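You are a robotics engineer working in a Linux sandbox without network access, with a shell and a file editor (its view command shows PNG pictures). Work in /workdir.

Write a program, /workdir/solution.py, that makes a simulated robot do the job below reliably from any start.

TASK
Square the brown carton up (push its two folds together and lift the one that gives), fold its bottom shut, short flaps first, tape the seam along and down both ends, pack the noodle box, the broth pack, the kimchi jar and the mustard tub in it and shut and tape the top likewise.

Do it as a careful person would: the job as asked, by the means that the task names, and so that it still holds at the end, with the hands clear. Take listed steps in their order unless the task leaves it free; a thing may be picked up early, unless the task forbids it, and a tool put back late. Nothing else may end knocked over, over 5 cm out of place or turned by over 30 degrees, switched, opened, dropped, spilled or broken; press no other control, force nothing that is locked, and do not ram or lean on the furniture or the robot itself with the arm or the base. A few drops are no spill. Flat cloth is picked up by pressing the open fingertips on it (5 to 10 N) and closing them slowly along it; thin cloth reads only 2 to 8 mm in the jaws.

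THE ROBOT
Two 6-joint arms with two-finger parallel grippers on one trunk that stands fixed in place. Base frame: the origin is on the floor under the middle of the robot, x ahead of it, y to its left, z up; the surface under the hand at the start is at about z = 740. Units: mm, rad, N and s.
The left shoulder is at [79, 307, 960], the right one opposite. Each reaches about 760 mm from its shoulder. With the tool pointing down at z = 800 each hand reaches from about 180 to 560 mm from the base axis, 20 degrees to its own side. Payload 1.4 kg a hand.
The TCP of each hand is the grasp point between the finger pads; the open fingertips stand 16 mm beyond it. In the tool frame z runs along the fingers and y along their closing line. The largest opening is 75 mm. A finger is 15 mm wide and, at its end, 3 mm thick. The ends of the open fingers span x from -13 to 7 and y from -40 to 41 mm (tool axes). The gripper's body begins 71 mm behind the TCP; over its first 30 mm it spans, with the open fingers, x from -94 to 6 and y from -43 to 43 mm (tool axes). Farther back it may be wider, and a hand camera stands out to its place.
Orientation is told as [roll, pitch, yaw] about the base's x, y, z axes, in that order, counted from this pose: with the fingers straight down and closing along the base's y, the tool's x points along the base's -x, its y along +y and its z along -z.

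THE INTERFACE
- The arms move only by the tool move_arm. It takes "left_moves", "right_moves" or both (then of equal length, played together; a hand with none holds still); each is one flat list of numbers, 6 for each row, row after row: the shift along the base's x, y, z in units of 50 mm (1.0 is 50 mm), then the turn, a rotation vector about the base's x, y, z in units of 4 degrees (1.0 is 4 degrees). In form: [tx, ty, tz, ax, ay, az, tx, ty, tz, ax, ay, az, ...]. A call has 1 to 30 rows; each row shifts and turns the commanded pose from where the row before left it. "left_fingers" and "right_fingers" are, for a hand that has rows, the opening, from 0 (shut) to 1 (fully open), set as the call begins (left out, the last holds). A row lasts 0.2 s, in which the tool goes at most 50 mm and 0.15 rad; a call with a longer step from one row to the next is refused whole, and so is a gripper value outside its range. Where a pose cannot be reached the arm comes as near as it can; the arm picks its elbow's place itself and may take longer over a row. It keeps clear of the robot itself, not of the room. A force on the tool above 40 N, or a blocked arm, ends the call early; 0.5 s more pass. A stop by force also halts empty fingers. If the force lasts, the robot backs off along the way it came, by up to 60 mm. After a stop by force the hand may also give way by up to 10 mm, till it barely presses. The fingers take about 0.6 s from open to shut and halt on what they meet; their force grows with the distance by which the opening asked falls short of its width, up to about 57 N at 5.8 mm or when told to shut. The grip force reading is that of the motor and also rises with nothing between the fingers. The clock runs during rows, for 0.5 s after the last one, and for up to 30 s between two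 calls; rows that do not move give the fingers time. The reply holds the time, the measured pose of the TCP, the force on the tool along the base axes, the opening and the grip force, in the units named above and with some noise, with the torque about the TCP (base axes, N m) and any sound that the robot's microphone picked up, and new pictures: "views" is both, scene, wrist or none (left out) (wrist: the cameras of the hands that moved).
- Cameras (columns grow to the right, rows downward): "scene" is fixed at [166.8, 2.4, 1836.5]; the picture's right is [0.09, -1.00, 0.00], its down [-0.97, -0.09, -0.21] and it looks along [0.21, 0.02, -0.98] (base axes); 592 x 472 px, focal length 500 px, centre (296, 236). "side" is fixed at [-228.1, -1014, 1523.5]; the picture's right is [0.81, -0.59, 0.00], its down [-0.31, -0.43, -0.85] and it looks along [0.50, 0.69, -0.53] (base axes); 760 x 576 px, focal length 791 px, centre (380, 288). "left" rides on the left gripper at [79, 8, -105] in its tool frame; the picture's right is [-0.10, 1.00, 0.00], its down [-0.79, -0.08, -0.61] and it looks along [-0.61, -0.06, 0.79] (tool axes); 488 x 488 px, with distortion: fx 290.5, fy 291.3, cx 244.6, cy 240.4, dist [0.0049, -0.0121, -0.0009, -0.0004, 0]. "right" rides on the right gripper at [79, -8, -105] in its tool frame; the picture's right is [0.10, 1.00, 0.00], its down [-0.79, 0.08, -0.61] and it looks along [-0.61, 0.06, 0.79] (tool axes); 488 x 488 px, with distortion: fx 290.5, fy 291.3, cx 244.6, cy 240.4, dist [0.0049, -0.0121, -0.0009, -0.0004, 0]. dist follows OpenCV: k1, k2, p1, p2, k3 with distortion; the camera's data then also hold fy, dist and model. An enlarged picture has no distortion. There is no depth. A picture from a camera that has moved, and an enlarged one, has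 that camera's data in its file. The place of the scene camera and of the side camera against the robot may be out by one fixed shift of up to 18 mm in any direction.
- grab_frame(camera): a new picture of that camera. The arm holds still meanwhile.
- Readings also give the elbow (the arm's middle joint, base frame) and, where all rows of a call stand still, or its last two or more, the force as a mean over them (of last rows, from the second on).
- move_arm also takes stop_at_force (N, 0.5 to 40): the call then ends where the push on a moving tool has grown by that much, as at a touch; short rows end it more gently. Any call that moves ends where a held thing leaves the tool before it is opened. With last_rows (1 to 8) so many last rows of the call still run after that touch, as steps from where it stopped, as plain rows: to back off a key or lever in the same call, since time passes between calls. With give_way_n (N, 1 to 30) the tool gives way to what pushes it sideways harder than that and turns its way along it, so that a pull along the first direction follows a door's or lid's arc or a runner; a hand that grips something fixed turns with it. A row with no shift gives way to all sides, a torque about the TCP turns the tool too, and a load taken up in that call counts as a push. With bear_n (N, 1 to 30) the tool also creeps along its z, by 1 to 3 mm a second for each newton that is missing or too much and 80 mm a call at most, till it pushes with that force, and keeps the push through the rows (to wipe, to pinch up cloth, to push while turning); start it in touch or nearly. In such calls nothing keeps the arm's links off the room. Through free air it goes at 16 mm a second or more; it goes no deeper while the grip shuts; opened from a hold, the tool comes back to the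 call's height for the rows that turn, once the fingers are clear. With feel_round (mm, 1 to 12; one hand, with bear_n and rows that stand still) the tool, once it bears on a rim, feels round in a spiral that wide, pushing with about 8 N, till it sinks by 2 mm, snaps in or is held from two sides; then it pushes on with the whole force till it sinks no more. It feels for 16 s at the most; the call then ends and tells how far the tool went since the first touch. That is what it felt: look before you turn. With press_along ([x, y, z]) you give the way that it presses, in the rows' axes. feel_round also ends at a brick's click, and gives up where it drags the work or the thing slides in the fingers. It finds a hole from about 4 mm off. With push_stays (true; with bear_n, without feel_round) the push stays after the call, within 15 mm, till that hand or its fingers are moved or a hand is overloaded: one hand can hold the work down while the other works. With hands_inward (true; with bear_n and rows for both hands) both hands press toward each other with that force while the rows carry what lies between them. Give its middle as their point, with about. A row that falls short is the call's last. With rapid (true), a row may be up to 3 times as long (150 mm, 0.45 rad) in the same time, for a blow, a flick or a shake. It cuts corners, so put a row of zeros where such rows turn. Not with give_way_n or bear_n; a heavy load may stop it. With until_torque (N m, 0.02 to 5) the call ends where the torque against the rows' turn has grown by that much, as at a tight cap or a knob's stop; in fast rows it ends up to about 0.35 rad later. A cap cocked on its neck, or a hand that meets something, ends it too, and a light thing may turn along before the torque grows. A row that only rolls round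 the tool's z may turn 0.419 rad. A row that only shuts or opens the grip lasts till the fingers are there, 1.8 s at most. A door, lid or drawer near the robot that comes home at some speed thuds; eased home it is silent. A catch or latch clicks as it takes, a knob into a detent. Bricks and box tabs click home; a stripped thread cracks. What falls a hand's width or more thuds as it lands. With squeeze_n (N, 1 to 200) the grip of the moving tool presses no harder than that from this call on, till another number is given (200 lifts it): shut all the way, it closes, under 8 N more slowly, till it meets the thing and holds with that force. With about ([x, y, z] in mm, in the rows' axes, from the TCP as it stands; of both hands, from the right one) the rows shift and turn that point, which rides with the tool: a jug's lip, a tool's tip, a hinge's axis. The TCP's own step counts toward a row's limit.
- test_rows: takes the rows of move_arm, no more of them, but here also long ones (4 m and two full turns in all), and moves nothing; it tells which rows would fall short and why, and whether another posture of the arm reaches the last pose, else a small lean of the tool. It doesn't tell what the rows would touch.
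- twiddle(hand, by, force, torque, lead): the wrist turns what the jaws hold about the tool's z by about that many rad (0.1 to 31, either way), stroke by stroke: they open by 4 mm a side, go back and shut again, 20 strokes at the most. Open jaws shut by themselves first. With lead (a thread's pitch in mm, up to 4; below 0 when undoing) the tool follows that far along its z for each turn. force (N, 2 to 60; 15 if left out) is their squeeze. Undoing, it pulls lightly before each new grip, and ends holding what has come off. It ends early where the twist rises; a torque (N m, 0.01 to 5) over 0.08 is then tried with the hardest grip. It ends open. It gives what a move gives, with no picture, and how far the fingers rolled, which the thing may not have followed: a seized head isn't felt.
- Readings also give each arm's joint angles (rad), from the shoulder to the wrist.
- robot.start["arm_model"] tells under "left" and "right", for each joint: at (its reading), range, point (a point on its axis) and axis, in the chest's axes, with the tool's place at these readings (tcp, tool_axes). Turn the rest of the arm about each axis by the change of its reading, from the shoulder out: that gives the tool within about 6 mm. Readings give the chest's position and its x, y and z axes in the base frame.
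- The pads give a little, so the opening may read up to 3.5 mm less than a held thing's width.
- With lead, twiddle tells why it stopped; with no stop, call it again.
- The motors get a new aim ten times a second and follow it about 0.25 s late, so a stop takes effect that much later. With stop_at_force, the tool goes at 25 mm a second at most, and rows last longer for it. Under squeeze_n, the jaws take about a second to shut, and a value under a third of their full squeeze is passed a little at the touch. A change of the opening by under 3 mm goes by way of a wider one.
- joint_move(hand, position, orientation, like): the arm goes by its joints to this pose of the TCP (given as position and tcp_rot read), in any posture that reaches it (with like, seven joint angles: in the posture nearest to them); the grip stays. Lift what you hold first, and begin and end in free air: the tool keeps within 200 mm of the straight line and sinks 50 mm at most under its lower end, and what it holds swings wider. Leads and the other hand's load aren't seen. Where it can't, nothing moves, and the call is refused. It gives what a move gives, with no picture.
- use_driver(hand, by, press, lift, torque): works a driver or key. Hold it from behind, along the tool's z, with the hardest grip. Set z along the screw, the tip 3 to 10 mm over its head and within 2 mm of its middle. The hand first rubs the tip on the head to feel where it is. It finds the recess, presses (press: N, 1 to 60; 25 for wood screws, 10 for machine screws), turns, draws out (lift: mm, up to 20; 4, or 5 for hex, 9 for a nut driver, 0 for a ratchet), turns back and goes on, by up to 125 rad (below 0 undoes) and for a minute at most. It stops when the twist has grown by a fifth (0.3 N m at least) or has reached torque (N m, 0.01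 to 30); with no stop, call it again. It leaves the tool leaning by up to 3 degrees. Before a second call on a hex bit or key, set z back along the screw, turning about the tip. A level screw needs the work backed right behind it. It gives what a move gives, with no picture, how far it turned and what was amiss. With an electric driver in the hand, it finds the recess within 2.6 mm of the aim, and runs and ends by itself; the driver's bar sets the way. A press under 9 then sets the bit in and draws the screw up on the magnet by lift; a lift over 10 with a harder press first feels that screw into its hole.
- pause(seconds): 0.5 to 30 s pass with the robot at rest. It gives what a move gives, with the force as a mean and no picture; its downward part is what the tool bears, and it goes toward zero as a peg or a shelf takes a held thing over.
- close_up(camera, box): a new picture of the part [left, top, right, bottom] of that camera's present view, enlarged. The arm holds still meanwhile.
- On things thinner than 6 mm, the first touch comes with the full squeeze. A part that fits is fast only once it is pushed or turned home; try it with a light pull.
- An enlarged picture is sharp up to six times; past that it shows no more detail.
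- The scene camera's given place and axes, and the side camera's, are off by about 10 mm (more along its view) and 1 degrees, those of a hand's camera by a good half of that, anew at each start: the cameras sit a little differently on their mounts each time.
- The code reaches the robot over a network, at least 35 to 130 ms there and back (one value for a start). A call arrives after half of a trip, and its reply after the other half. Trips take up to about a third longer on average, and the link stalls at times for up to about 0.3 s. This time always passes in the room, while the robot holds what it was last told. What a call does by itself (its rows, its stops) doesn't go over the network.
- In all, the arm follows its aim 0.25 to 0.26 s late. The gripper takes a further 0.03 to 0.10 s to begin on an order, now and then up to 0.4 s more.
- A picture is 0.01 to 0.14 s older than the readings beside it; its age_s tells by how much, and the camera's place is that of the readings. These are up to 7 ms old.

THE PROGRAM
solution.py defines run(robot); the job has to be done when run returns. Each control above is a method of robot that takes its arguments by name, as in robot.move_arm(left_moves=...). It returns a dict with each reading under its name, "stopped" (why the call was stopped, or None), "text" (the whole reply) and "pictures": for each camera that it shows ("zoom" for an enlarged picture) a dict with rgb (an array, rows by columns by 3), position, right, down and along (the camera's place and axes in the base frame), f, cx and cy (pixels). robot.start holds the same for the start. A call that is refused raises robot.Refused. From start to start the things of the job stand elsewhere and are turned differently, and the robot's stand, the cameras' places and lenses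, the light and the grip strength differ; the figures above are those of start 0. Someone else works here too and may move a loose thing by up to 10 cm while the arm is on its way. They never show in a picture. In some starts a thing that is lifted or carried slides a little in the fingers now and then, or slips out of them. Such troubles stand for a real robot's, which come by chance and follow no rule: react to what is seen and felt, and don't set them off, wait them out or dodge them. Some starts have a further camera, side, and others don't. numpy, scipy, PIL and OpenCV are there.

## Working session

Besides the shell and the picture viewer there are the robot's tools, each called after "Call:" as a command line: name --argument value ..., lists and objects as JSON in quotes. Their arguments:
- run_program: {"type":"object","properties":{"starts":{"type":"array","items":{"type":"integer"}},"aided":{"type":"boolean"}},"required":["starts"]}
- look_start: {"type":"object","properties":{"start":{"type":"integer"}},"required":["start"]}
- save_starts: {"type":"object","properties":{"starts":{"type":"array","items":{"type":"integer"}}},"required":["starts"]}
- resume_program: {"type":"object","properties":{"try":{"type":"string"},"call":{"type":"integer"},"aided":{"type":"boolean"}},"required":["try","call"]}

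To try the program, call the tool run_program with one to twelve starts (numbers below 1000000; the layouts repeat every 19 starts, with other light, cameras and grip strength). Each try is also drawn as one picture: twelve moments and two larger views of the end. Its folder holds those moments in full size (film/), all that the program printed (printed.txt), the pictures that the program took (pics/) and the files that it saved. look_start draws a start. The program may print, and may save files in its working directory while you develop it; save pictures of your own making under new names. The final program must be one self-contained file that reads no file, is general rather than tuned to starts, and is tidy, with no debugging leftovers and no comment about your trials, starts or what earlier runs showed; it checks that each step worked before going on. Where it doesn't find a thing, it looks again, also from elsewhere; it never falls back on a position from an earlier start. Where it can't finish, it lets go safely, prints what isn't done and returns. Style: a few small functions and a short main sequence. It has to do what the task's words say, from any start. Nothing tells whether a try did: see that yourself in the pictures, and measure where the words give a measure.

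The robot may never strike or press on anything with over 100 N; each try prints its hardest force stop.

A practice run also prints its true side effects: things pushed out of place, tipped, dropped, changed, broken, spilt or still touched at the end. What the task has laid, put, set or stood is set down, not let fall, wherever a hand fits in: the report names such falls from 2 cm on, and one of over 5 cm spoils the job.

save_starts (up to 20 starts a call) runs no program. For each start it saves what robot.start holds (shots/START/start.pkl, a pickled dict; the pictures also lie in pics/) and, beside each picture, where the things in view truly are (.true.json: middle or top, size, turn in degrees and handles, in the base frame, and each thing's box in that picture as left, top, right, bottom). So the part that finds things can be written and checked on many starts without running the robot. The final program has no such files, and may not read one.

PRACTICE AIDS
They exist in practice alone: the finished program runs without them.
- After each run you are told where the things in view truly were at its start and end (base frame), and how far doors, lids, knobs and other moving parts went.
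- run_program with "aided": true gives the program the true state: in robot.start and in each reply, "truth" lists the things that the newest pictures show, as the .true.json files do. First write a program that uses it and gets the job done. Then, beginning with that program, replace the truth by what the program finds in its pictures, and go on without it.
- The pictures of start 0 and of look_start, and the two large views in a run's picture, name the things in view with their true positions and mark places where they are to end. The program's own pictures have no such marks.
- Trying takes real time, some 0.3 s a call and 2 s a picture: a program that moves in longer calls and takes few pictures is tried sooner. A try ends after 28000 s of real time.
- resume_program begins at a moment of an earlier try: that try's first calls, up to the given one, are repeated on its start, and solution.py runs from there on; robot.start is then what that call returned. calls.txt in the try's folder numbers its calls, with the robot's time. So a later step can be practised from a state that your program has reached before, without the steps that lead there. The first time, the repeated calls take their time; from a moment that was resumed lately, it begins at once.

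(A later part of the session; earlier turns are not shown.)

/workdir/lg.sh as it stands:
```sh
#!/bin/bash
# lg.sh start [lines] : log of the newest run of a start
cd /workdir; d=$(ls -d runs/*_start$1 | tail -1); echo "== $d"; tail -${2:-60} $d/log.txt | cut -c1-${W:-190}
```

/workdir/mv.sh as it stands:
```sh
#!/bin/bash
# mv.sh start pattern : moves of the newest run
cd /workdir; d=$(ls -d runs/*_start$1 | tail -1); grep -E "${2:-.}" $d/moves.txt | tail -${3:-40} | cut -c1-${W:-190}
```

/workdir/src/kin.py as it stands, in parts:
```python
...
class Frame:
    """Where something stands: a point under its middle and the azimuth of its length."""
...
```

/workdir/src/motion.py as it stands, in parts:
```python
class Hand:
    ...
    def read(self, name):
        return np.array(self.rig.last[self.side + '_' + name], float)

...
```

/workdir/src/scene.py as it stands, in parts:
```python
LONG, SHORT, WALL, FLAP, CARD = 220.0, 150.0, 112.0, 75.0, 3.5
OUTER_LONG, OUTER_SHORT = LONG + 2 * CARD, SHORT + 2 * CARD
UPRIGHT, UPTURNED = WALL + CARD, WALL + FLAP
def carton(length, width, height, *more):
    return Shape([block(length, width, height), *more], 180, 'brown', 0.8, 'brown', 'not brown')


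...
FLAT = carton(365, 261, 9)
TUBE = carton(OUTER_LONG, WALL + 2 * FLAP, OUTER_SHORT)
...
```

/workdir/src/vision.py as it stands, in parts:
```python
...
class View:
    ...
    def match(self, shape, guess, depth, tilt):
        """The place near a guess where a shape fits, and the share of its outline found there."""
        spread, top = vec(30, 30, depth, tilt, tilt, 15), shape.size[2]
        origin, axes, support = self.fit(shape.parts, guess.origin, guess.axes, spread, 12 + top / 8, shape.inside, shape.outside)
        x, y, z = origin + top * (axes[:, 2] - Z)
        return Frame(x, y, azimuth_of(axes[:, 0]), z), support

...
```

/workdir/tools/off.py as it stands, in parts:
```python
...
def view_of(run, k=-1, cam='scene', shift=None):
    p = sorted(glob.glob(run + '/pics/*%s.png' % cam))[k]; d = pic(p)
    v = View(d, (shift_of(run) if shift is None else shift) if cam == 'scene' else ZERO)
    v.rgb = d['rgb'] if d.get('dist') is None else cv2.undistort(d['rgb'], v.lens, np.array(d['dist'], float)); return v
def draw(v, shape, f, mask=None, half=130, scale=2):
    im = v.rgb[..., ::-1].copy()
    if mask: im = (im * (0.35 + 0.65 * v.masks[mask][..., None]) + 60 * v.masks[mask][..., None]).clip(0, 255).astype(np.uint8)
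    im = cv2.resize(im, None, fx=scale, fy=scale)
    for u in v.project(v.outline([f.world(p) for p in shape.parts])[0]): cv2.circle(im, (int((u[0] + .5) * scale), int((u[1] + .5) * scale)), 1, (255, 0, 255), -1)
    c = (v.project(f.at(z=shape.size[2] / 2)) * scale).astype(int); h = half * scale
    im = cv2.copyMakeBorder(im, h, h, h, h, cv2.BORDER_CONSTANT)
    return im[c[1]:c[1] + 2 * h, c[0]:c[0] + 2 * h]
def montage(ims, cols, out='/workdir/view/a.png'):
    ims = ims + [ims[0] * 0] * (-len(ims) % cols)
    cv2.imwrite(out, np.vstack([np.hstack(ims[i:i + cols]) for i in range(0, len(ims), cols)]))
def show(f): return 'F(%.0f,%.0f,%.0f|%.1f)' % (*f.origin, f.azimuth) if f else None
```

```bash
cd /workdir; for n in 19 24 31; do grep -E "let_go|pack " runs/068_start$n/log.txt | cut -c1-120; done; grep -B3 -A3 "^ *[0-9]*#25[0-9] " runs/068_start19/moves.txt | head -30 | cut -c1-200; grep -n "bear_n" runs/068_start19/calls.txt | head -20 | cut -c1-260
```

```text
 50#23 let_go l 26 -> None [501 146 779]
 52#25 plan_move broth pack -> ((1.00,[ 0  0 43],R),F(536,72,740|32)) 
 66#31 pick_up l broth pack (1.00,[ 0  0 43],R) 875 -> 730.00 w55.9 mount[-2 -2 15]
 75#34 let_go l 26 -> None [537  70 774]
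489#226 let_go r 55 -> None [ 417 -157  795]
491#227 pack noodle box -> None 
492#228 plan_move broth pack -> ((1.00,[ 0  0 43],R),F(416,72,740|30)) 
492#228 plan_move broth pack -> ((1.00,[ 0  0 43],R),F(416,72,740|30)) 
506#234 pick_up l broth pack (1.00,[ 0  0 43],R) 875 -> 730.00 w55.9 mount[-2 -2 15]
514#237 let_go l 26 -> None [415  73 776]
534#246 pick_up r broth pack (0.00,[ 0  0 45],R) 965.50 -> 730.00 w56.0 mount[-4 -2 15]
551#251 let_go r 55 -> None [ 416 -162  844]
553#252 pack broth pack -> None 
578#262 let_go l 26 -> None [417  72 780]
612#276 let_go r 55 -> None [ 353 -168  823]
614#277 pack kimchi jar -> None 
650#287 let_go l 26 -> None [429  62 747]
664#292 pack mustard tub FAILED Failed the mustard tub has moved
712#313 let_go r 55 -> None [ 355 -169  850]
714#314 pack mustard tub -> None 
 27#14 plan_move broth pack -> ((0.00,[ 0  0 45],R),F(296,156,740|-101)) 
 41#20 pick_up l broth pack (0.00,[ 0  0 45],R) 875 -> 730.00 w40.3 mount[-5  1 16]
 48#23 let_go l 26 -> None [296 156 779]
 71#34 let_go l 26 -> None [513 166 757]
596#288 let_go l 26 -> None [415  95 749]
632#302 let_go r 55 -> None [ 439 -141  804]
634#303 pack noodle box -> None 
646#310 pick_up r broth pack (0.00,[ 0  0 45],R) 965.50 -> 736.36 w56.1 mount[-8 -0 17]
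660#314 let_go r 55 -> None [ 440 -144  850]
661#315 pack broth pack -> None 
689#325 let_go l 26 -> None [439  83 765]
722#339 let_go r 55 -> None [ 378 -157  822]
724#340 pack kimchi jar -> None 
753#350 let_go l 26 -> None [439  82 751]
791#365 let_go r 55 -> None [ 377 -158  850]
793#366 pack mustard tub -> None 
 53#25 let_go l 26 -> None [499 133 760]
 78#36 let_go l 26 -> None [572 168 760]
514#244 let_go l 26 -> None [354 143 781]
528#251 pack noodle box FAILED Failed stopped in row 3 (left hand): the force on the tool passed its limit at 40 N (the 
566#268 let_go l 26 -> None [405  49 757]
600#281 let_go r 55 -> None [ 458 -138  795]
603#282 pack noodle box -> None 
604#283 plan_move broth pack -> ((9.00,[ 0  0 37],R),F(428,72,740|50)) 
604#283 plan_move broth pack -> ((9.00,[ 0  0 37],R),F(428,72,740|50)) 
619#289 pick_up l broth pack (9.00,[ 0  0 37],R) 875 FAILED Failed the fingers missed the broth pack
619#289 pack broth pack FAILED Failed the fingers missed the broth pack
634#298 plan_move broth pack -> ((4.00,[ 0  0 37],R),F(428,60,740|51)) 
634#298 plan_move broth pack -> ((4.00,[ 0  0 37],R),F(428,60,740|51)) 
650#304 pick_up l broth pack (4.00,[ 0  0 37],R) 875 -> 742.77 w56.0 mount[0 2 3]
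658#307 let_go l 26 -> None [427  61 778]
673#313 pick_up r broth pack (0.00,[ 0  0 45],R) 965.50 FAILED Failed the broth pack has moved
673#313 pack broth pack FAILED Failed the broth pack has moved
704#329 pick_up r broth pack (0.00,[ 0  0 45],R) 965.50 -> 735.93 w56.3 mount[-0 -6 -2]
717#333 let_go r 55 -> None [ 457 -136  850]
719#334 pack broth pack -> None 
748#345 let_go r 55 -> None [ 396 -146  829]
751#346 pack kimchi jar -> None 
777#356 let_go l 26 -> None [442  82 762]
816#371 let_go r 55 -> None [ 393 -145  854]
818#372 pack mustard tub -> None 
534#246 grip r tip[413  81 775] F[ 0 -0  0] w56  
543#248 pack r tip[ 405 -168  946] F[-0 -0 -1] w56  BOX[ 399 -168  797   91] rW=88 lW=88
544#249 pack r tip[ 417 -161  863] F[ 1  0 -1] w56  
549#250 grip r tip[ 416 -162  845] F[-1  0 -2] w56  
551#251 grip r tip[ 416 -162  844] F[ 0 -0 -1] w66  BOX[ 400 -168  797   91] rW=88 lW=88
553#252 pack r tip[ 417 -162  966] F[-2 -0 -1] w66  
564#254 pick_up l tip[500 146 852] F[ 2 -1  0] w75  
565#256 pick_up l tip[498 149 809] F[2 0 1] w75  
567#258 pick_up l tip[499 148 779] F[0 0 1] w75  
570#259 grip l tip[500 148 778] F[-2 -0  1] w53  
574#260 move_aside l tip[418  71 790] F[-1  0 -0] w53  
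577#261 grip l tip[417  71 780] F[-0  0 -1] w53  
578#262 grip l tip[417  72 780] F[ 0 -1  1] w63  
```

```bash
cd /workdir; for n in 19 20 21 22 28 30; do echo == $n; grep -A12 -m1 " square_up " runs/068_start$n/moves.txt | cut -c1-150; done; head -5 runs/068_start19/calls.txt | cut -c1-200
```

```text
== 19
114#49 square_up l tip[407 -60 891] F[-2  1 -0] w4 | r tip[ 402 -460  889] F[-0 -0 -0] w0  BOX[ 406 -260  746   89] rW=2 lW=2
115#50 square_up l tip[408 -59 767] F[-1  0  1] w4 | r tip[ 403 -460  766] F[-1  2  1] w0  
118#51 grip r tip[ 403 -460  740] F[-2 -2  6] w0  
119#52 shift r tip[ 402 -459  756] F[ 1 -1 -2] w0  
123#53 grip l tip[406 -59 748] F[-2  3  7] w4  
125#54 grip l tip[405 -60 746] F[-4  7 16] w4  
126#55 settle r tip[ 403 -460  751] F[-0  1  1] w0  
127#56 settle r tip[ 403 -460  748] F[-1  0 -1] w0  
130#57 shift r tip[ 404 -436  749] F[-1  1  0] w0 stopped in row 12 (right hand): TOUCH; the co BOX[ 408 -245  746   89] rW=2 lW=2
133#58 advance r tip[ 404 -421  755] F[ -1 -18   2] w0  BOX[ 409 -240  749   89] rW=4 lW=4
136#59 advance r tip[ 401 -405  803] F[  0 -19   5] w0  BOX[ 407 -230  774   89] rW=24 lW=24
138#60 advance r tip[ 400 -381  851] F[ 0 -4  0] w0  BOX[ 406 -216  798   88] rW=45 lW=45
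141#61 square_up r tip[ 399 -325  887] F[ 2 -3  1] w0  BOX[ 405 -188  816   87] rW=72 lW=72
== 20
123#62 square_up l tip[396  75 890] F[-1 -1  1] w4 | r tip[ 387 -325  891] F[-0  1 -0] w0  BOX[ 396 -126  746   89] rW=2 lW=2
124#63 square_up l tip[396  75 764] F[-0  0  1] w4 | r tip[ 385 -325  766] F[0 0 0] w0  
128#64 grip r tip[ 385 -324  746] F[-0 -2  6] w0  
129#65 shift r tip[ 384 -324  762] F[ 0 -0 -0] w0  
132#66 grip l tip[395  74 747] F[-1  2  9] w4  
135#67 grip l tip[395  74 746] F[-5  8 18] w4  
135#68 settle r tip[ 385 -323  757] F[-1 -1  2] w0  
136#69 settle r tip[ 385 -323  756] F[ 0  0 -0] w0  
139#70 shift r tip[ 386 -304  754] F[-0 -0  0] w0 stopped in row 11 (right hand): TOUCH; the co BOX[ 398 -112  746   88] rW=2 lW=2
141#71 advance r tip[ 383 -288  760] F[ -1 -19  -0] w0  BOX[ 400 -104  748   89] rW=4 lW=4
144#72 advance r tip[ 381 -272  809] F[ -1 -18   4] w0  BOX[399 -94 774  88] rW=24 lW=24
146#73 advance r tip[ 383 -249  857] F[-1 -4  0] w0  BOX[398 -82 798  87] rW=43 lW=43
148#74 square_up r tip[ 383 -192  894] F[ 0 -2  0] w0  BOX[398 -56 816  87] rW=69 lW=69
== 21
117#51 square_up l tip[400 -69 891] F[-2  2  1] w4 | r tip[ 396 -467  891] F[-0  0  0] w0  BOX[ 397 -273  746   88] rW=2 lW=2
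118#52 square_up l tip[401 -68 766] F[-0  0  0] w4 | r tip[ 398 -466  764] F[-1  1  1] w0  
122#53 grip r tip[ 397 -465  743] F[ 0 -1  7] w0  
123#54 shift r tip[ 397 -464  759] F[ 1 -2 -0] w0  
126#55 grip l tip[400 -69 740] F[-1  2  6] w4  
129#56 grip l tip[400 -69 739] F[-4  9 16] w4  
129#57 settle r tip[ 398 -466  754] F[-1  1 -1] w0  
130#58 settle r tip[ 397 -466  751] F[-1  1  1] w0  
133#59 shift r tip[ 398 -447  751] F[ 1 -0 -1] w0 stopped in row 9 (right hand): TOUCH; the com BOX[ 398 -263  746   88] rW=2 lW=2
135#60 advance r tip[ 399 -434  757] F[ -1 -20   0] w0  BOX[ 399 -261  749   89] rW=4 lW=4
138#61 advance r tip[ 398 -424  803] F[ -0 -20   4] w0  BOX[ 398 -254  772   88] rW=22 lW=22
141#62 advance r tip[ 397 -397  854] F[ 1 -5  2] w0  BOX[ 398 -239  798   88] rW=46 lW=46
143#63 square_up r tip[ 395 -338  889] F[ 0 -3  1] w0  BOX[ 396 -209  818   87] rW=74 lW=74
== 22
168#78 square_up l tip[394 -38 891] F[-0  0  0] w4 | r tip[ 393 -438  888] F[-1  0 -0] w0  BOX[ 393 -163  742   90] lW=2
169#79 square_up l tip[397 -38 770] F[-0 -0  1] w4 | r tip[ 393 -438  768] F[-0  0  1] w0  
173#80 grip r tip[ 393 -432  762] F[-0  2  3] w0  
174#81 shift r tip[ 393 -438  775] F[ 1  0 -1] w0  
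178#82 grip l tip[395 -39 747] F[-3  3  6] w4  
180#83 grip l tip[394 -39 746] F[-3  6 14] w4  
181#84 grip l tip[395 -49 752] F[-4  4 17] w30  
183#85 shift l tip[380 -17 779] F[ 0  0 -1] w30  
183#86 back_off l tip[380 -17 810] F[-1 -0 -1] w30  
185#87 grip r tip[ 392 -437  775] F[0 0 0] w30  
186#88 shift r tip[ 378 -457  819] F[-0  0  0] w30  
187#89 back_off r tip[ 378 -458  819] F[ 0  0 -1] w30  
192#90 look l tip[ 180  538 1008] F[-0  1  1] w30 | r tip[ 180 -538 1008] F[-0 -1 -0] w30  BOX[ 393 -163  742   90] 
== 28
112#49 square_up l tip[406 -23 889] F[-2  2 -0] w4 | r tip[ 422 -421  893] F[ 0  1 -0] w0  BOX[ 410 -226  746   92] rW=2 lW=2
113#50 square_up l tip[404 -25 764] F[0 0 1] w4 | r tip[ 422 -426  767] F[-0 -0  0] w0  
117#51 grip r tip[ 421 -420  748] F[-0  3  5] w0  
118#52 shift r tip[ 423 -423  764] F[ 1 -0 -1] w0  
121#53 grip l tip[403 -25 748] F[-1  3  8] w4  
123#54 grip l tip[403 -25 747] F[-2  7 14] w4  
124#55 settle r tip[ 418 -421  758] F[ 0 -1 -1] w0  
125#56 settle r tip[ 421 -421  757] F[-1  0  1] w0  
129#57 shift r tip[ 420 -371  757] F[ 1 -1 -1] w0  
131#58 pry r tip[ 422 -428  793] F[-1  1  0] w0  
132#59 settle r tip[ 422 -428  756] F[ 0 -1  1] w0  
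132#60 settle r tip[ 422 -427  754] F[0 0 1] w0  
136#61 shift r tip[ 421 -391  753] F[-0  0  0] w0 stopped in row 16 (right hand): TOUCH; the co BOX[ 410 -208  746   92] rW=2 lW=2
== 30
166#73 square_up l tip[375 -49 892] F[-1  2 -0] w4 | r tip[ 334 -446  892] F[-1 -0  1] w0  BOX[ 362 -246  746   83] rW=2 lW=2
168#74 square_up l tip[377 -51 765] F[-0  1  1] w4 | r tip[ 335 -447  763] F[-0  0  1] w0  
171#75 grip r tip[ 334 -446  742] F[-1 -2  7] w0  
172#76 shift r tip[ 334 -445  760] F[ 0 -0 -0] w0  
176#77 grip l tip[376 -51 750] F[-2  3  7] w4  
178#78 grip l tip[375 -51 749] F[-2  7 15] w4  
179#79 settle r tip[ 334 -446  754] F[ 0  1 -0] w0  
180#80 settle r tip[ 335 -446  751] F[-0 -0  0] w0  
182#81 shift r tip[ 337 -420  748] F[ 0 -1  0] w0 stopped in row 12 (right hand): TOUCH; the co BOX[ 364 -231  746   82] rW=2 lW=2
185#82 advance r tip[ 337 -406  755] F[ -2 -20   1] w0  BOX[ 366 -226  749   83] rW=4 lW=4
188#83 advance r tip[ 339 -392  803] F[ -1 -18   4] w0  BOX[ 367 -217  773   82] rW=23 lW=23
190#84 advance r tip[ 340 -368  851] F[-1 -4  1] w0  BOX[ 366 -204  798   81] rW=44 lW=44
193#85 square_up r tip[ 346 -311  887] F[ 1 -4  3] w0  BOX[ 368 -176  816   80] rW=72 lW=72
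1 3.8 s move_arm
2 3.9 s grab_frame
3 10.6 s move_arm
4 11.6 s move_arm
5 11.6 s grab_frame
```

```bash
cd /workdir; W=170 ./lg.sh 20 26 | head -18; W=200 ./mv.sh 20 . 42
```

```text
== runs/068_start20
300#134   wrist red tape F(408,-539,740|49) true ([411.0, -524.0, 769.0], 52.0, 0)
302#136   wrist red tape F(407,-539,740|49) true ([411.0, -524.0, 769.0], 52.0, 0)
303#138   wrist red tape F(407,-539,741|49) true ([411.0, -524.0, 769.0], 52.0, 0)
307#140 seize ([50  0 27],R) -> None F(407,-539,741|49) w21.9
317#142 take F(402,-148,927|141) -> None F(407,-539,741|49) w21.9
328#145 hold_both_flaps l F(402,-148,927|141) -> None 
331#148 bear r [ 289 -209  909] R [2 2 0] [172  35  66] 6 -> [ 300 -193  911] 
336#152 bear r [ 382 -284  909] R [2 2 0] [172  35  66] 6 -> [ 390 -269  909] 
337#153 line_up  -> None F(403,-147,927|140)
341#156 bear r [ 505 -235  875] R [-2  2  0] [172  35  66] 6 -> [ 492 -224  873] 
346#162 up_first_end  -> 2 F(398,-144,927|140)
350#164 bear r [ 479 -212  942] R [ 0  0 -3] [172  35  66] 6 -> [ 487 -224  942] 
354#168 along_top -106 -73 -> 0 F(398,-144,927|140)
359#172 along_top -57 55 FAILED Failed the tape gun ran off the carton
359#172 tape 187.00 FAILED Failed the tape gun ran off the carton
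  File "solution.py", line 1241, in along_top
    return self.roll([(along, 0, 0, np.interp(along, (-20, 55), (18, 40))) for along in places], -Z)
285#126 seize r tip[ 360 -442  747] F[-0  0  6] w50  BOX[ 355 -208  871  142] rW=87 rB=96 fB=51
287#127 grip r tip[ 361 -443  747] F[-1  1  5] w22  
290#128 lay r tip[ 430 -514  757] F[-3  2 -3] w22  
290#129 release r tip[ 430 -514  757] F[-1  1 -3] w22  
291#130 release r tip[ 428 -516  748] F[ 0  1 11] w22  
293#131 grip r tip[ 428 -513  744] F[-1  1  1] w60  
294#132 release r tip[ 426 -514  842] F[-2  1  0] w60  BOX[ 355 -208  871  142] rW=87 rB=96 fB=51 bB=49
300#133 seize r tip[ 443 -494  820] F[0 1 1] w75  
302#135 seize r tip[ 442 -500  826] F[0 0 0] w75  
303#137 seize r tip[ 442 -501  792] F[-1 -0 -0] w75  BOX[ 355 -208  871  142] rW=87 rB=96 fB=51
305#139 seize r tip[ 442 -500  753] F[-1  0  1] w50  
307#140 grip r tip[ 442 -500  753] F[0 0 2] w22  
317#142 take r tip[ 304 -289 1207] F[-0 -1 -4] w22  BOX[ 405 -150  871  142] rW=87 lW=87 lB=96 rB=96 fB=51 bB=49
322#143 hold_both_flaps l tip[ 385 -134 1037] F[ 1 -1 -0] w75  
325#144 hold_both_flaps l tip[ 383 -134  942] F[ 0  0 11] w74  BOX[ 406 -149  871  142] rW=87 lW=87 lB=96 rB=96 fB=88 bB=82
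328#145 hold_both_flaps l tip[ 379 -132  927] F[-1  2 25] w42  BOX[ 404 -150  871  142] rW=87 lW=87 lB=96 rB=96
329#146 go r tip[ 266 -187 1091] F[ 0  0 -3] w22  
330#147 bear r tip[ 277 -169 1100] F[-0  0 -5] w22  BOX[ 404 -150  871  142] rW=88 lW=88 lB=96 rB=96
331#148 bear r tip[ 287 -164 1094] F[-1 -3 -5] w22  
332#149 go r tip[ 278 -172 1092] F[-0  1 -5] w22  
334#150 go r tip[ 362 -260 1086] F[-1  1 -5] w22  
335#151 bear r tip[ 370 -244 1096] F[-1  0 -3] w22  
336#152 bear r tip[ 377 -240 1091] F[-3 -3 -4] w22  BOX[ 405 -150  871  142] rW=88 lW=88 lB=96 rB=96
337#153 go r tip[ 368 -248 1088] F[-1  2 -5] w22  
339#154 go r tip[ 537 -238 1059] F[-0 -1 -3] w22  BOX[ 404 -150  871  142] rW=88 lW=88 lB=96 rB=96
340#155 bear r tip[ 512 -219 1056] F[ 3 -2 -4] w22  
341#156 bear r tip[ 506 -213 1057] F[ 4 -2 -3] w22  
342#157 roll r tip[ 503 -210 1055] F[ 7 -5 -3] w22  
343#158 roll r tip[ 501 -208 1065] F[ 4 -4 -5] w22  
344#159 roll r tip[ 500 -208 1075] F[ 5 -6 -6] w22  heard: rip 
344#160 roll r tip[ 500 -208 1085] F[ 5 -5 -5] w22  
345#161 roll r tip[ 500 -208 1095] F[ 3 -5 -6] w22  heard: rip 
346#162 roll r tip[ 499 -209 1104] F[ 6 -4 -6] w22  
349#163 go r tip[ 476 -186 1136] F[-0  1 -5] w22  
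350#164 bear r tip[ 477 -190 1124] F[ 1 -1 -4] w22  
351#165 roll r tip[ 475 -197 1111] F[ 1 -2 -5] w22  
352#166 roll r tip[ 472 -184 1101] F[ 5 -4 -2] w22  
353#167 roll r tip[ 468 -173 1096] F[ 8 -6 -4] w22  
354#168 roll r tip[ 462 -168 1096] F[ 7 -6 -4] w22  
357#170 change_hold l tip[455 -76 954] F[-3  2  1] w42  heard: snap BOX[428 -46 871 101] rW=87 lW=87 lB=96 rB=96 fB=53 bB=71
358#171 roll r tip[ 430 -144 1056] F[ 2 -4 -1] w22  
359#172 roll r tip[ 422 -140 1033] F[ 1 -2 -2] w22  BOX[431 -36 871  95] rW=87 lW=87 lB=96 rB=96 fB=50 bB=70
```

```bash
cd /workdir; for n in 19 24 31 21 28; do echo == $n; grep -E "turn_over" runs/068_start$n/moves.txt | cut -c1-170; grep -B1 "turn_over" runs/068_start$n/log.txt | cut -c1-170;  done
```

```text
== 19
443#208 turn_over l tip[364  -4 991] F[-0  0  0] w0 | r tip[ 377 -325  988] F[-1  0  0] w0  BOX[ 397 -166  871   92] rW=88 lW=88 lB=97 rB=96
444#209 turn_over l tip[365 -26 834] F[0 0 2] w0 | r tip[ 378 -304  831] F[-0 -0  2] w0  
446#210 turn_over l tip[365 -50 834] F[-2  7 -1] w0 | r tip[ 376 -278  832] F[ 1 -6  1] w0  BOX[ 398 -162  871   92] rW=88 lW=88 lB=97 rB=96
452#211 turn_over l tip[428 -54 844] F[-2  6  0] w0 | r tip[ 427 -283  845] F[-2 -4  0] w0  BOX[ 396 -170  802   93] rW=88 lW=88 lB=94 rB=94
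453#212 turn_over l tip[429 -28 847] F[ 1  0 -1] w0 | r tip[ 427 -308  847] F[-1  1  0] w0  BOX[ 396 -170  797   92] rW=88 lW=88 lB=94 rB=93
455#213 turn_over l tip[427  -4 991] F[ 2 -1  1] w0 | r tip[ 428 -331  987] F[ 2  0 -1] w0  
459#215 find_carton F(400,-170,740|90) -> F(394,-167,740|94) sup0.67  rW=88 rB=93
459#215 turn_over  -> None 
== 24
558#271 turn_over l tip[365   7 992] F[-1  0 -1] w0 | r tip[ 378 -312  992] F[ 0  0 -0] w0  BOX[ 395 -156  871   91] rW=88 lW=88 lB=92 rB=94
560#272 turn_over l tip[365 -15 834] F[-0 -0  0] w0 | r tip[ 378 -290  839] F[ 0 -0  1] w0  
562#273 turn_over l tip[367 -35 831] F[0 8 1] w0 | r tip[ 379 -271  834] F[-0 -7 -1] w0  BOX[ 396 -155  872   92] rW=88 lW=88 lB=92 rB=94
567#274 turn_over l tip[426 -39 846] F[-1  7  0] w0 | r tip[ 430 -271  844] F[-2 -6 -0] w0  BOX[ 401 -158  823   91] rW=88 lW=88 rB=91
568#275 turn_over l tip[427 -14 849] F[ 2 -1 -0] w0 | r tip[ 429 -293  851] F[-2 -0  0] w0  BOX[ 414 -157  798   97] rW=88 lW=88
570#276 turn_over l tip[430  11 992] F[-1  0 -1] w0 | r tip[ 429 -321  993] F[ 3 -1  0] w0  
574#278 find_carton F(400,-154,740|90) -> F(417,-151,740|98) sup0.74  rW=88
574#278 turn_over  -> None 
== 31
473#227 turn_over l tip[387  14 992] F[-1  0  0] w0 | r tip[ 416 -306  992] F[-1  1  0] w0  BOX[ 423 -142  871   93] rW=88 lW=88 lB=98 rB=96
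474#228 turn_over l tip[389  -7 838] F[-0  1  0] w0 | r tip[ 412 -287  834] F[-1  0  1] w0  
476#229 turn_over l tip[391 -35 838] F[1 4 1] w0 | r tip[ 409 -258  836] F[ 0 -4  0] w0  BOX[ 423 -141  872   93] rW=88 lW=88 lB=98 rB=96
482#230 turn_over l tip[455 -35 850] F[-3  5  0] w0 | r tip[ 461 -259  846] F[-2 -4 -0] w0  BOX[ 434 -145  798   89] rW=88 lW=88 lB=95 rB=93
483#231 turn_over l tip[457  -8 849] F[ 0 -1 -1] w0 | r tip[ 461 -286  850] F[-2  0 -1] w0  BOX[ 434 -145  797   89] rW=88 lW=88 lB=95 rB=93
485#232 turn_over l tip[458  18 989] F[ 1 -0  0] w0 | r tip[ 459 -312  990] F[-0 -0 -2] w0  
489#234 find_carton F(430,-147,740|90) -> F(435,-144,740|91) sup0.68  rW=88
489#234 turn_over  -> None 
== 21
446#212 turn_over l tip[352  -7 989] F[-1  0  0] w0 | r tip[ 384 -328  989] F[-2  1 -0] w0  BOX[ 396 -172  871   92] rW=87 lW=87 lB=93 rB=92
447#213 turn_over l tip[355 -28 832] F[-0  1  1] w0 | r tip[ 384 -307  834] F[ 0 -0  0] w0  
449#214 turn_over l tip[358 -52 832] F[-1  5 -0] w0 | r tip[ 383 -285  834] F[ 1 -6  1] w0  BOX[ 398 -172  871   93] rW=87 lW=88 lB=93 rB=92
454#215 turn_over l tip[401 -77 893] F[-9  5 16] w0 | r tip[ 409 -251  898] F[-4 -2 20] w0  BOX[ 440 -172  818   83] rW=87 lW=88 lB=91 rB=91
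456#216 turn_over l tip[415 -39 872] F[1 0 0] w0 | r tip[ 416 -281  894] F[-1 -1 17] w0  BOX[ 442 -174  818   81] rW=87 lW=87 lB=91 rB=91
458#217 turn_over l tip[427  -1 990] F[ 2 -0  1] w0 | r tip[ 430 -336  991] F[ 2 -0 -0] w0  BOX[ 442 -172  818   81] rW=87 lW=87 lB=91 rB=91
462#219 find_carton F(400,-170,740|90) -> F(397,-164,740|82) sup0.46  rW=87
462#219 turn_over  -> None 
== 28
463#223 turn_over l tip[359   3 991] F[ 1 -1  1] w0 | r tip[ 382 -327  991] F[-1  0  1] w0  BOX[ 391 -166  871   94] rW=88 lW=88 lB=95 rB=93
464#224 turn_over l tip[359 -17 835] F[ 0 -0  1] w0 | r tip[ 381 -309  835] F[-1  0  1] w0  
466#225 turn_over l tip[361 -52 840] F[-1  2 -0] w0 | r tip[ 378 -276  838] F[ 0 -3  0] w0  BOX[ 391 -162  872   93] rW=88 lW=88 lB=95 rB=93
471#226 turn_over l tip[427 -58 851] F[-2  2  0] w0 | r tip[ 431 -277  852] F[-1 -0  1] w0  BOX[ 480 -160  871  108] rW=88 lW=88 lB=95 rB=93
473#227 turn_over l tip[427 -23 846] F[ 3 -1 -0] w0 | r tip[ 432 -312  849] F[-0  0  1] w0  BOX[ 480 -160  871  109] rW=88 lW=88 lB=95 rB=93
474#228 turn_over l tip[426   1 990] F[-0  1 -1] w0 | r tip[ 433 -340  987] F[ 1 -0 -0] w0  
478#230 find_carton F(400,-170,740|90) -> F(483,-156,740|108) sup0.90  
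478#230 turn_over  -> None 
```

```bash
cd /workdir; ls runs/068_start22/*.jpg runs/068_start30/*.jpg | tr '\n' ' '; W=170 ./lg.sh 30 24 | head -16;  W=170 ./mv.sh 30 . 200 | grep -A14 "^193#85"
```

```text
runs/068_start22/s01_tips.jpg runs/068_start22/s02_red.jpg runs/068_start22/s03_box.jpg runs/068_start22/s04_noo.jpg runs/068_start22/s05_noo.jpg runs/068_start22/s06_box.jpg runs/068_start22/s07_box.jpg runs/068_start22/s08_box.jpg runs/068_start22/s09_box.jpg runs/068_start22/s10_box.jpg runs/068_start22/s11_box.jpg runs/068_start22/s12_box.jpg runs/068_start22/s13_box.jpg runs/068_start22/s14_box.jpg runs/068_start22/s15_fail.jpg runs/068_start30/s01_tips.jpg runs/068_start30/s02_red.jpg runs/068_start30/s03_box.jpg runs/068_start30/s04_noo.jpg runs/068_start30/s05_noo.jpg runs/068_start30/s06_kim.jpg runs/068_start30/s07_kim.jpg runs/068_start30/s08_bro.jpg runs/068_start30/s09_bro.jpg runs/068_start30/s10_box.jpg runs/068_start30/s11_box.jpg runs/068_start30/s12_box.jpg runs/068_start30/s13_box.jpg runs/068_start30/s14_kim.jpg runs/068_start30/s15_kim.jpg runs/068_start30/s16_box.jpg runs/068_start30/s17_box.jpg runs/068_start30/s18_box.jpg runs/068_start30/s19_fail.jpg == runs/068_start30
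229#106 plan_move kimchi jar -> ((0.00,[ 0  0 41],R),F(488,120,740|-0)) 
241#109   wrist kimchi j F(445,81,740|-0) true ([446.0, 89.0, 770.0], -64.0, 0)
243#111   wrist kimchi j F(444,81,734|-0) true ([446.0, 89.0, 770.0], -64.0, 0)
247#113 pick_up l kimchi jar (0.00,[ 0  0 41],R) 875 -> 734.23 w53.1 mount[ 3 -1  3]
254#116 let_go l 26 -> None [490 120 780]
263#121 find_carton F(421,-180,740|172) -> F(421,-180,740|172) sup0.79  rW=92
270#123 drag F(421,-180,740|172) F(384,-180,740|90) FAILED Failed stopped in row 3 (right hand): the force on the tool passed its limit at 40 N (the readings are from aft
270#123 square_up F(301,-568,740|4) FAILED Failed stopped in row 3 (right hand): the force on the tool passed its limit at 40 N (the readings are from after the stop); th
282#131 back_off  -> None 
282#132 find_carton F(421,-180,740|172) -> F(421,-182,740|174) sup0.52  rW=62
282#133 find_carton F(421,-182,740|174) -> F(421,-182,740|174) sup0.52  rW=62
290#135 drag F(421,-182,740|174) F(384,-182,740|90) FAILED Failed stopped in row 3 (right hand): the force on the tool passed its limit at 40 N (the readings are from aft
290#135 square_up F(301,-568,740|4) FAILED Failed stopped in row 3 (right hand): the force on the tool passed its limit at 40 N (the readings are from after the stop); th
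 File "solution.py", line 1430, in _traced_play
    try: return _play(rig, paths, *a, **k)
193#85 square_up r tip[ 346 -311  887] F[ 1 -4  3] w0  BOX[ 368 -176  816   80] rW=72 lW=72
193#86 shift l tip[373 -42 758] F[ 2  2 -3] w4  BOX[ 366 -174  818   81] rW=72 lW=72
194#87 g l tip[373 -50 760] F[-1  2 -1] w4 | r tip[ 343 -319  887] F[-0 -0  0] w0  BOX[ 364 -182  820   81] rW=72 lW=72
196#88 square_up r tip[ 349 -275  894] F[-1 -4 13] w0  BOX[ 368 -160  824   81] 
196#89 shift l tip[379 -33 804] F[ 0 -0 -1] w4  BOX[ 368 -160  819   81] rW=87 lW=87
198#90 shift l tip[394  69 924] F[-0  0 -2] w4  BOX[ 368 -160  819   81] rW=88 lW=88
202#91 square_up r tip[ 379 -142  848] F[-4 -7 29] w0  BOX[394 -84 796  82] rW=135 lW=135
216#93 square_up r tip[ 354 -280  892] F[ 0 -0  0] w0  BOX[ 378 -148  819   82] rW=92 lW=92
217#94 shift r tip[ 347 -310  954] F[-1 -0 -1] w0  
221#95 look l tip[ 179  532 1010] F[ 0 -0 -1] w4 | r tip[ 181 -533 1005] F[ 1 -1 -0] w0  BOX[ 377 -150  742   81] rW=92
223#98 grip l tip[ 178  532 1011] F[1 0 0] w30  
224#99 shift l tip[ 169  516 1052] F[-1  0 -1] w30  
225#100 back_off l tip[ 169  516 1052] F[-1 -0 -1] w30  
226#101 grip r tip[ 181 -534 1005] F[ 0 -1  1] w30  
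228#102 shift r tip[ 173 -516 1050] F[-1  1 -1] w30  
```

```bash
cd /workdir; cat > /tmp/t1.py <<'E'
exec(open('/workdir/tools/off.py').read())
ims=[]
for run,k,shape,near in (('runs/068_start22',-1,carton(OUTER_LONG, OUTER_SHORT, UPTURNED + FLAP),Frame(400,-170,90)),):
    v=view_of(run,k); f,s=v.match(shape,near,1,.01); print(show(f),s); ims.append(draw(v,shape,f,None)); ims.append(draw(v,shape,f,'brown'))
    f,s=v.match(TUBE,near,1,.01); print(show(f),s); ims.append(draw(v,TUBE,f,None))
P=sorted(glob.glob('runs/068_start30/pics/*scene.png')); print(P)
v=view_of('runs/068_start30',7); near=Frame(364,-170,84)
f,s=v.match(TUBE,near,1,.01); print(show(f),s); ims.append(draw(v,TUBE,f,None)); ims.append(draw(v,TUBE,f,'brown'))
f,s=v.match(FLAT,Frame(421,-180,172),1,.01); print(show(f),s); ims.append(draw(v,FLAT,f,None))
montage(ims,3)
E
python3 /tmp/t1.py; grep -E "grab" runs/068_start30/calls.txt | tr '\n' ' '
```

```text
F(403,-155,740|91.9) 0.37222222222222223
F(395,-166,740|89.7) 0.24867724867724866
['runs/068_start30/pics/000_scene.png', 'runs/068_start30/pics/002_scene.png', 'runs/068_start30/pics/007_scene.png', 'runs/068_start30/pics/012_scene.png', 'runs/068_start30/pics/019_scene.png', 'runs/068_start30/pics/065_scene.png', 'runs/068_start30/pics/078_scene.png', 'runs/068_start30/pics/090_scene.png', 'runs/068_start30/pics/118_scene.png', 'runs/068_start30/pics/119_scene.png', 'runs/068_start30/pics/127_scene.png', 'runs/068_start30/pics/128_scene.png', 'runs/068_start30/pics/145_scene.png', 'runs/068_start30/pics/156_scene.png', 'runs/068_start30/pics/157_scene.png', 'runs/068_start30/pics/158_scene.png', 'runs/068_start30/pics/161_scene.png']
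F(365,-179,740|83.5) 0.47191011235955055
F(415,-202,740|173.4) 0.47738693467336685
2 3.8 s grab_frame 6 12.3 s grab_frame 10 20.9 s grab_frame 12 23.6 s grab_frame 16 27.2 s grab_frame 18 35.5 s grab_frame 20 37.1 s grab_frame 29 59.6 s grab_frame 31 61.5 s grab_frame 40 85.8 s grab_frame 42 87.2 s grab_frame 52 110.4 s grab_frame 62 136.5 s grab_frame 72 160.9 s grab_frame 96 221.1 s grab_frame 97 221.4 s grab_frame 105 229.4 s grab_frame 106 229.7 s grab_frame 109 241.1 s grab_frame 111 242.6 s grab_frame 121 263.5 s grab_frame 131 282.4 s grab_frame 132 282.7 s grab_frame 133 283.1 s grab_frame 136 290.4 s grab_frame 
```

View /workdir/view/a.png

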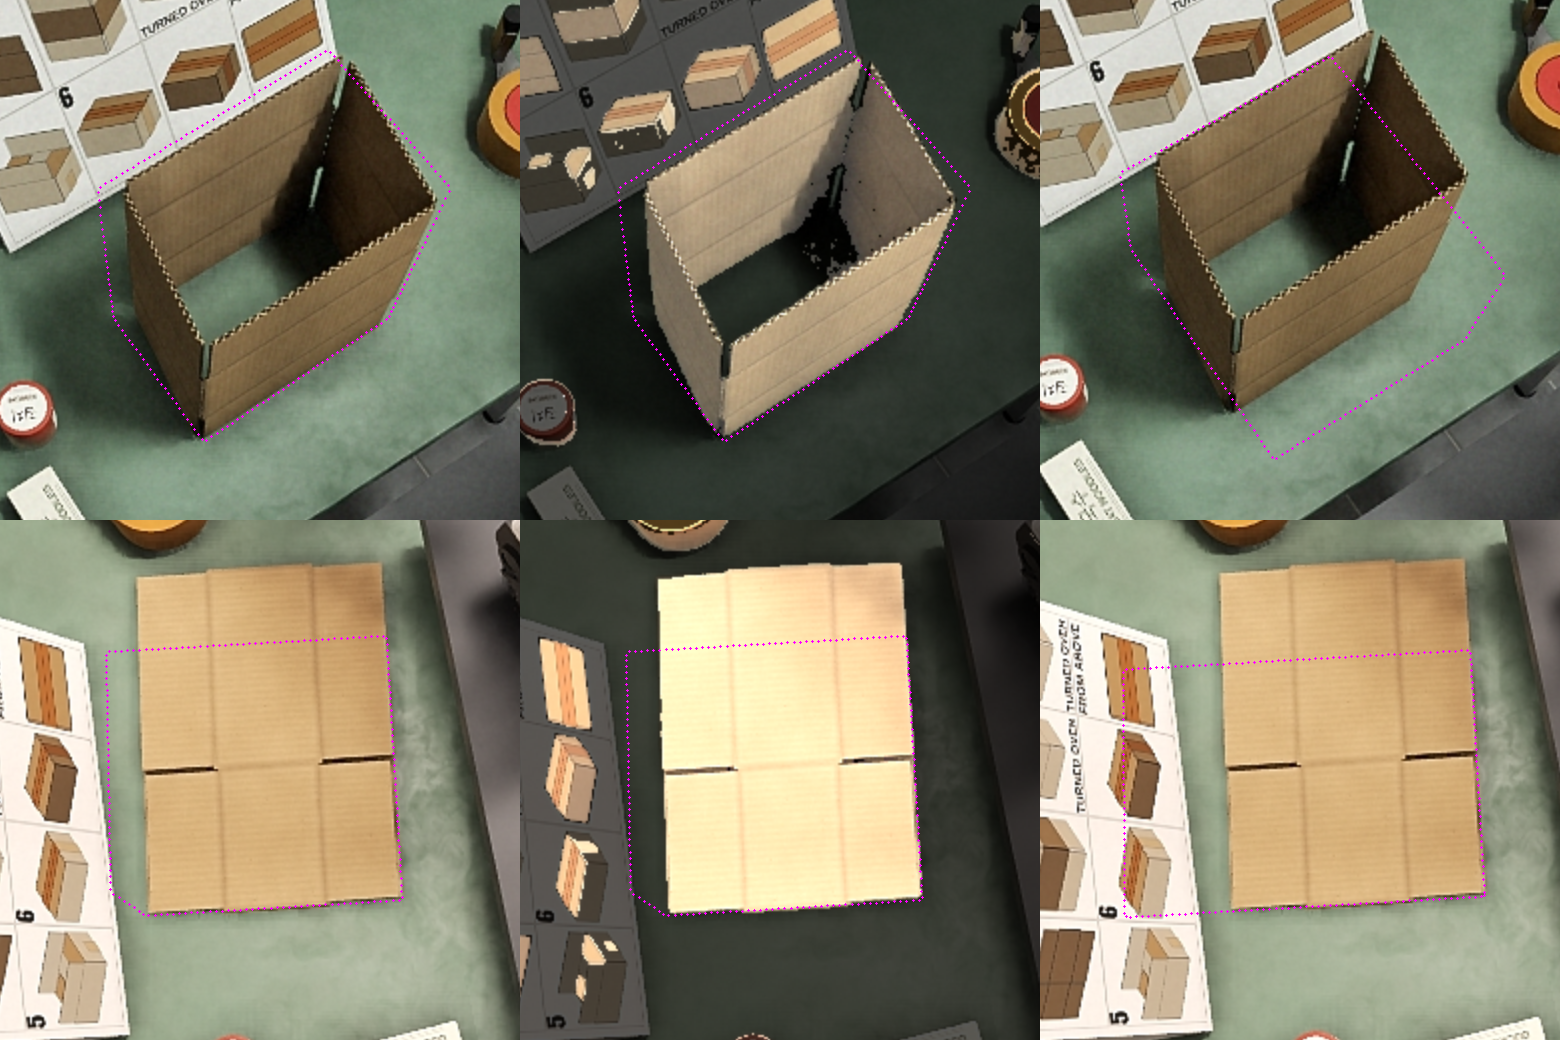

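```bash
cd /workdir; cat > /tmp/t1.py <<'E'
exec(open('/workdir/tools/off.py').read())
ims=[]
v=view_of('runs/068_start30',9); near=Frame(364,-170,84)
f,s=v.match(TUBE,near,1,.01); print(show(f),s); ims.append(draw(v,TUBE,f,None))
f,s=v.match(TUBE,Frame(377,-150,81),1,.01); print(show(f),s); ims.append(draw(v,TUBE,f,'brown'))
f,s=v.match(FLAT,Frame(421,-180,172),1,.01); print(show(f),s); ims.append(draw(v,FLAT,f,None))
montage(ims,3)
E
python3 /tmp/t1.py; grep -E "find_carton|place_cam|tips" runs/068_start30/log.txt | cut -c1-150
```

```text
F(371,-150,740|82.3) 0.6892655367231638
F(372,-147,740|82.1) 0.672316384180791
F(421,-179,740|172.3) 0.705
tips [5 9 0]0.64 [3 1 0]0.50
 14#7 place_camera  -> None [-13   3 -22]
 27#16 find_carton F(307,-284,740|88) -> F(307,-284,740|88) sup0.96  rW=2
110#52 find_carton F(307,-284,740|88) -> F(307,-284,740|88) sup0.96  rW=2
136#62 find_carton F(384,-243,740|90) -> F(349,-254,740|89) sup0.98  rW=2
161#72 find_carton F(384,-243,740|90) -> F(356,-248,740|84) sup0.98  rW=2
221#97 find_carton F(364,-170,740|84) FAILED Failed the carton is not in the shape it should have
229#106 find_carton F(356,-248,740|84) -> F(421,-180,740|172) sup0.79  rW=92
263#121 find_carton F(421,-180,740|172) -> F(421,-180,740|172) sup0.79  rW=92
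282#132 find_carton F(421,-180,740|172) -> F(421,-182,740|174) sup0.52  rW=62
282#133 find_carton F(421,-182,740|174) -> F(421,-182,740|174) sup0.52  rW=62
```

View /workdir/view/a.png

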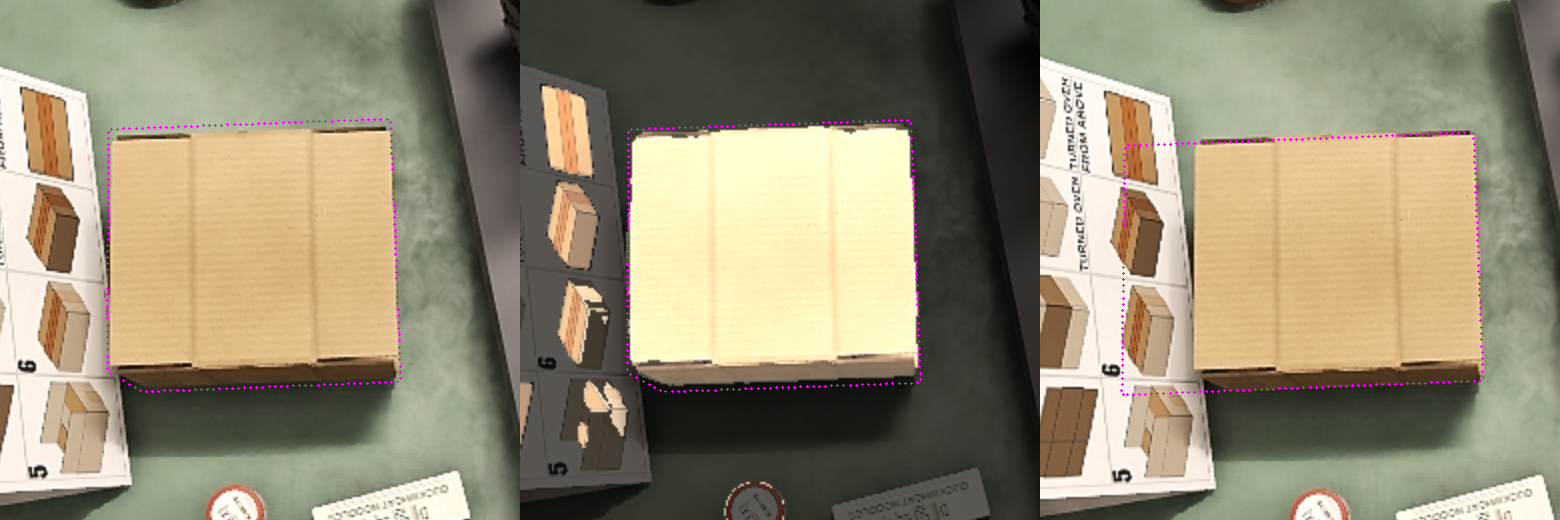

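```bash
cd /workdir; W=165 ./lg.sh 31 400 | sed -n '/SAVED step 5/,/SAVED step 9/p' | grep -v "^ *File\|back_off"; W=175 ./mv.sh 31 . 22
```

```text
419#199 ======== SAVED step 5
440#209 find_carton F(430,-147,740|92) -> F(428,-163,740|113) sup0.67  rW=88 rB=96
440#209 swivel 187.00 92 4 FAILED Failed the carton did not turn
466#225 find_carton F(430,-147,740|92) -> F(426,-143,740|95) sup0.59  rW=88 rB=96 fB=90
466#225 swivel 187.00 92 4 -> None 
468#226 ======== SAVED step 6
489#234 find_carton F(430,-147,740|90) -> F(435,-144,740|91) sup0.68  rW=88
489#234 turn_over  -> None 
490#235 ======== SAVED step 7
490#235 plan_move noodle box FAILED Failed there is no room for the noodle box
490#235 plan_move kimchi jar -> ((0.00,[ 0  0 41],R),F(356,144,740|-0)) 
500#237   wrist kimchi j F(412,92,738|0) true ([407.0, 102.0, 770.0], -3.0, 0)
501#239   wrist kimchi j F(409,93,737|-0) true ([407.0, 102.0, 770.0], -3.0, 0)
506#241 pick_up l kimchi jar (0.00,[ 0  0 41],R) 875 -> 737.46 w53.1 mount[ 2  2 -1]
514#244 let_go l 26 -> None [354 143 781]
516#246 plan_move noodle box -> ((3.00,[0 0 9],R),F(404,48,740|157)) 
524#248   wrist noodle b F(571,162,739|83) true ([565.0, 170.0, 757.0], 83.0, 0)
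526#250   wrist noodle b F(569,154,731|82) true ([565.0, 170.0, 757.0], 83.0, 0)
528#251 pick_up l noodle box (3.00,[0 0 9],R) 875 FAILED Failed stopped in row 3 (left hand): the force on the tool passed its limit at 40 N (the readings are from a
528#251 pack noodle box FAILED Failed stopped in row 3 (left hand): the force on the tool passed its limit at 40 N (the readings are from after the stop); the comman
542#259 plan_move noodle box -> ((0.00,[ 0  0 15],R),F(404,48,740|22)) 
542#259 plan_move noodle box -> ((0.00,[ 0  0 15],R),F(404,48,740|22)) 
551#261   wrist noodle b F(573,168,740|83) true ([565.0, 170.0, 757.0], 83.0, 0)
553#263   wrist noodle b F(571,169,740|83) true ([565.0, 170.0, 757.0], 83.0, 0)
558#265 pick_up l noodle box (0.00,[ 0  0 15],R) 875 -> 739.87 w48.7 mount[ 2  2 -0]
566#268 let_go l 26 -> None [405  49 757]
579#273   wrist noodle b F(408,62,741|24) true ([406.0, 57.0, 757.0], 22.0, 0)
581#275   wrist noodle b F(409,66,732|24) true ([406.0, 57.0, 757.0], 22.0, 0)
586#277 pick_up r noodle box (0.00,[ 0  0 15],R) 965.50 -> 732.16 w48.1 mount[-4 -5  6]
600#281 let_go r 55 -> None [ 458 -138  795]
603#282 pack noodle box -> None 
604#283 ======== SAVED step 8
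604#283 plan_move broth pack -> ((9.00,[ 0  0 37],R),F(428,72,740|50)) 
604#283 plan_move broth pack -> ((9.00,[ 0  0 37],R),F(428,72,740|50)) 
613#285   wrist broth pa F(676,53,748|49) true ([664.0, 64.0, 772.0], -131.0, 0)
614#287   wrist broth pa F(675,51,747|49) true ([664.0, 64.0, 772.0], -131.0, 0)
619#289 pick_up l broth pack (9.00,[ 0  0 37],R) 875 FAILED Failed the fingers missed the broth pack
619#289 pack broth pack FAILED Failed the fingers missed the broth pack
634#298 plan_move broth pack -> ((4.00,[ 0  0 37],R),F(428,60,740|51)) 
634#298 plan_move broth pack -> ((4.00,[ 0  0 37],R),F(428,60,740|51)) 
642#300   wrist broth pa F(656,120,744|52) true ([639.0, 143.0, 772.0], -128.0, 0)
645#302   wrist broth pa F(662,137,743|45) true ([651.0, 149.0, 773.0], -135.0, 1)
650#304 pick_up l broth pack (4.00,[ 0  0 37],R) 875 -> 742.77 w56.0 mount[0 2 3]
658#307 let_go l 26 -> None [427  61 778]
673#313   wrist broth pa F(420,87,738|53) true ([421.0, 78.0, 772.0], -129.0, 0)
673#313 pick_up r broth pack (0.00,[ 0  0 45],R) 965.50 FAILED Failed the broth pack has moved
673#313 pack broth pack FAILED Failed the broth pack has moved
698#325   wrist broth pa F(421,87,738|53) true ([421.0, 78.0, 772.0], -129.0, 0)
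699#327   wrist broth pa F(418,87,736|53) true ([421.0, 78.0, 772.0], -129.0, 0)
704#329 pick_up r broth pack (0.00,[ 0  0 45],R) 965.50 -> 735.93 w56.3 mount[-0 -6 -2]
717#333 let_go r 55 -> None [ 457 -136  850]
719#334 pack broth pack -> None 
720#335 ======== SAVED step 9
954#432 roll r tip[ 493 -178 1053] F[ 1 -1  3] w22  
956#433 roll r tip[ 484 -166 1053] F[ 1 -2  2] w22  heard: rip 
959#434 change_hold l tip[506 -82 894] F[-3  1 -1] w41  BOX[ 434 -136  797  132] rW=88 lW=88 lT=97 rT=97
960#435 roll r tip[ 471 -153 1054] F[ 2 -0  3] w22  heard: rip 
961#436 roll r tip[ 462 -142 1054] F[ 2 -2  4] w22  heard: rip 
962#437 roll r tip[ 453 -132 1054] F[-0 -1  4] w22  
963#438 roll r tip[ 441 -118 1054] F[ 1 -1  1] w22  heard: rip 
964#439 roll r tip[ 422  -97 1051] F[ 1 -1  2] w22  heard: rip 
965#440 roll r tip[ 405  -78 1047] F[1 0 3] w22  heard: rip 
966#441 roll r tip[ 387  -57 1043] F[-0 -1  1] w22  
968#442 roll r tip[ 371  -38 1037] F[ 0 -2  2] w22  heard: rip 
969#443 roll r tip[ 355  -20 1030] F[-1  0  4] w22  heard: rip 
972#444 tape l tip[ 488 -136  854] F[-5  3 26] w41  BOX[488 -83 797 132] rW=88 lT=97 rT=97
974#445 roll r tip[ 349  -14 1029] F[ 1 -0  3] w22  right hand out of reach, approached as far as the arm can: row 2 (row 2: the arm would meet the other arm; short by 4.0 mm 
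975#447 roll r tip[ 349  -14 1029] F[1 0 2] w22  right hand out of reach, approached as far as the arm can: row 1 (row 1: the arm would meet the other arm; short by 8.0 mm and
977#449 roll r tip[ 349  -14 1029] F[ 0 -1  2] w22  right hand out of reach, approached as far as the arm can: row 1 (row 1: the arm would meet the other arm; short by 10.0 mm
979#451 roll r tip[ 348  -13 1029] F[-1 -1  3] w22  right hand out of reach, approached as far as the arm can: row 1 (row 1: the arm would meet the other arm; short by 7.0 mm 
985#458 go r tip[ 357   -8 1017] F[-2  1 15] w23  heard: rip BOX[489 -83 797 132] rW=88 lT=97 rT=97
987#459 bear r tip[297   5 987] F[ 2  1 16] w23  
991#460 bear r tip[ 383  -67 1001] F[-13   4  13] w23  
993#461 bear r tip[ 447 -159  974] F[ 2 -2  3] w23  heard: snap 
996#462 bear r tip[ 501 -227  949] F[-1  1 -5] w22  
```

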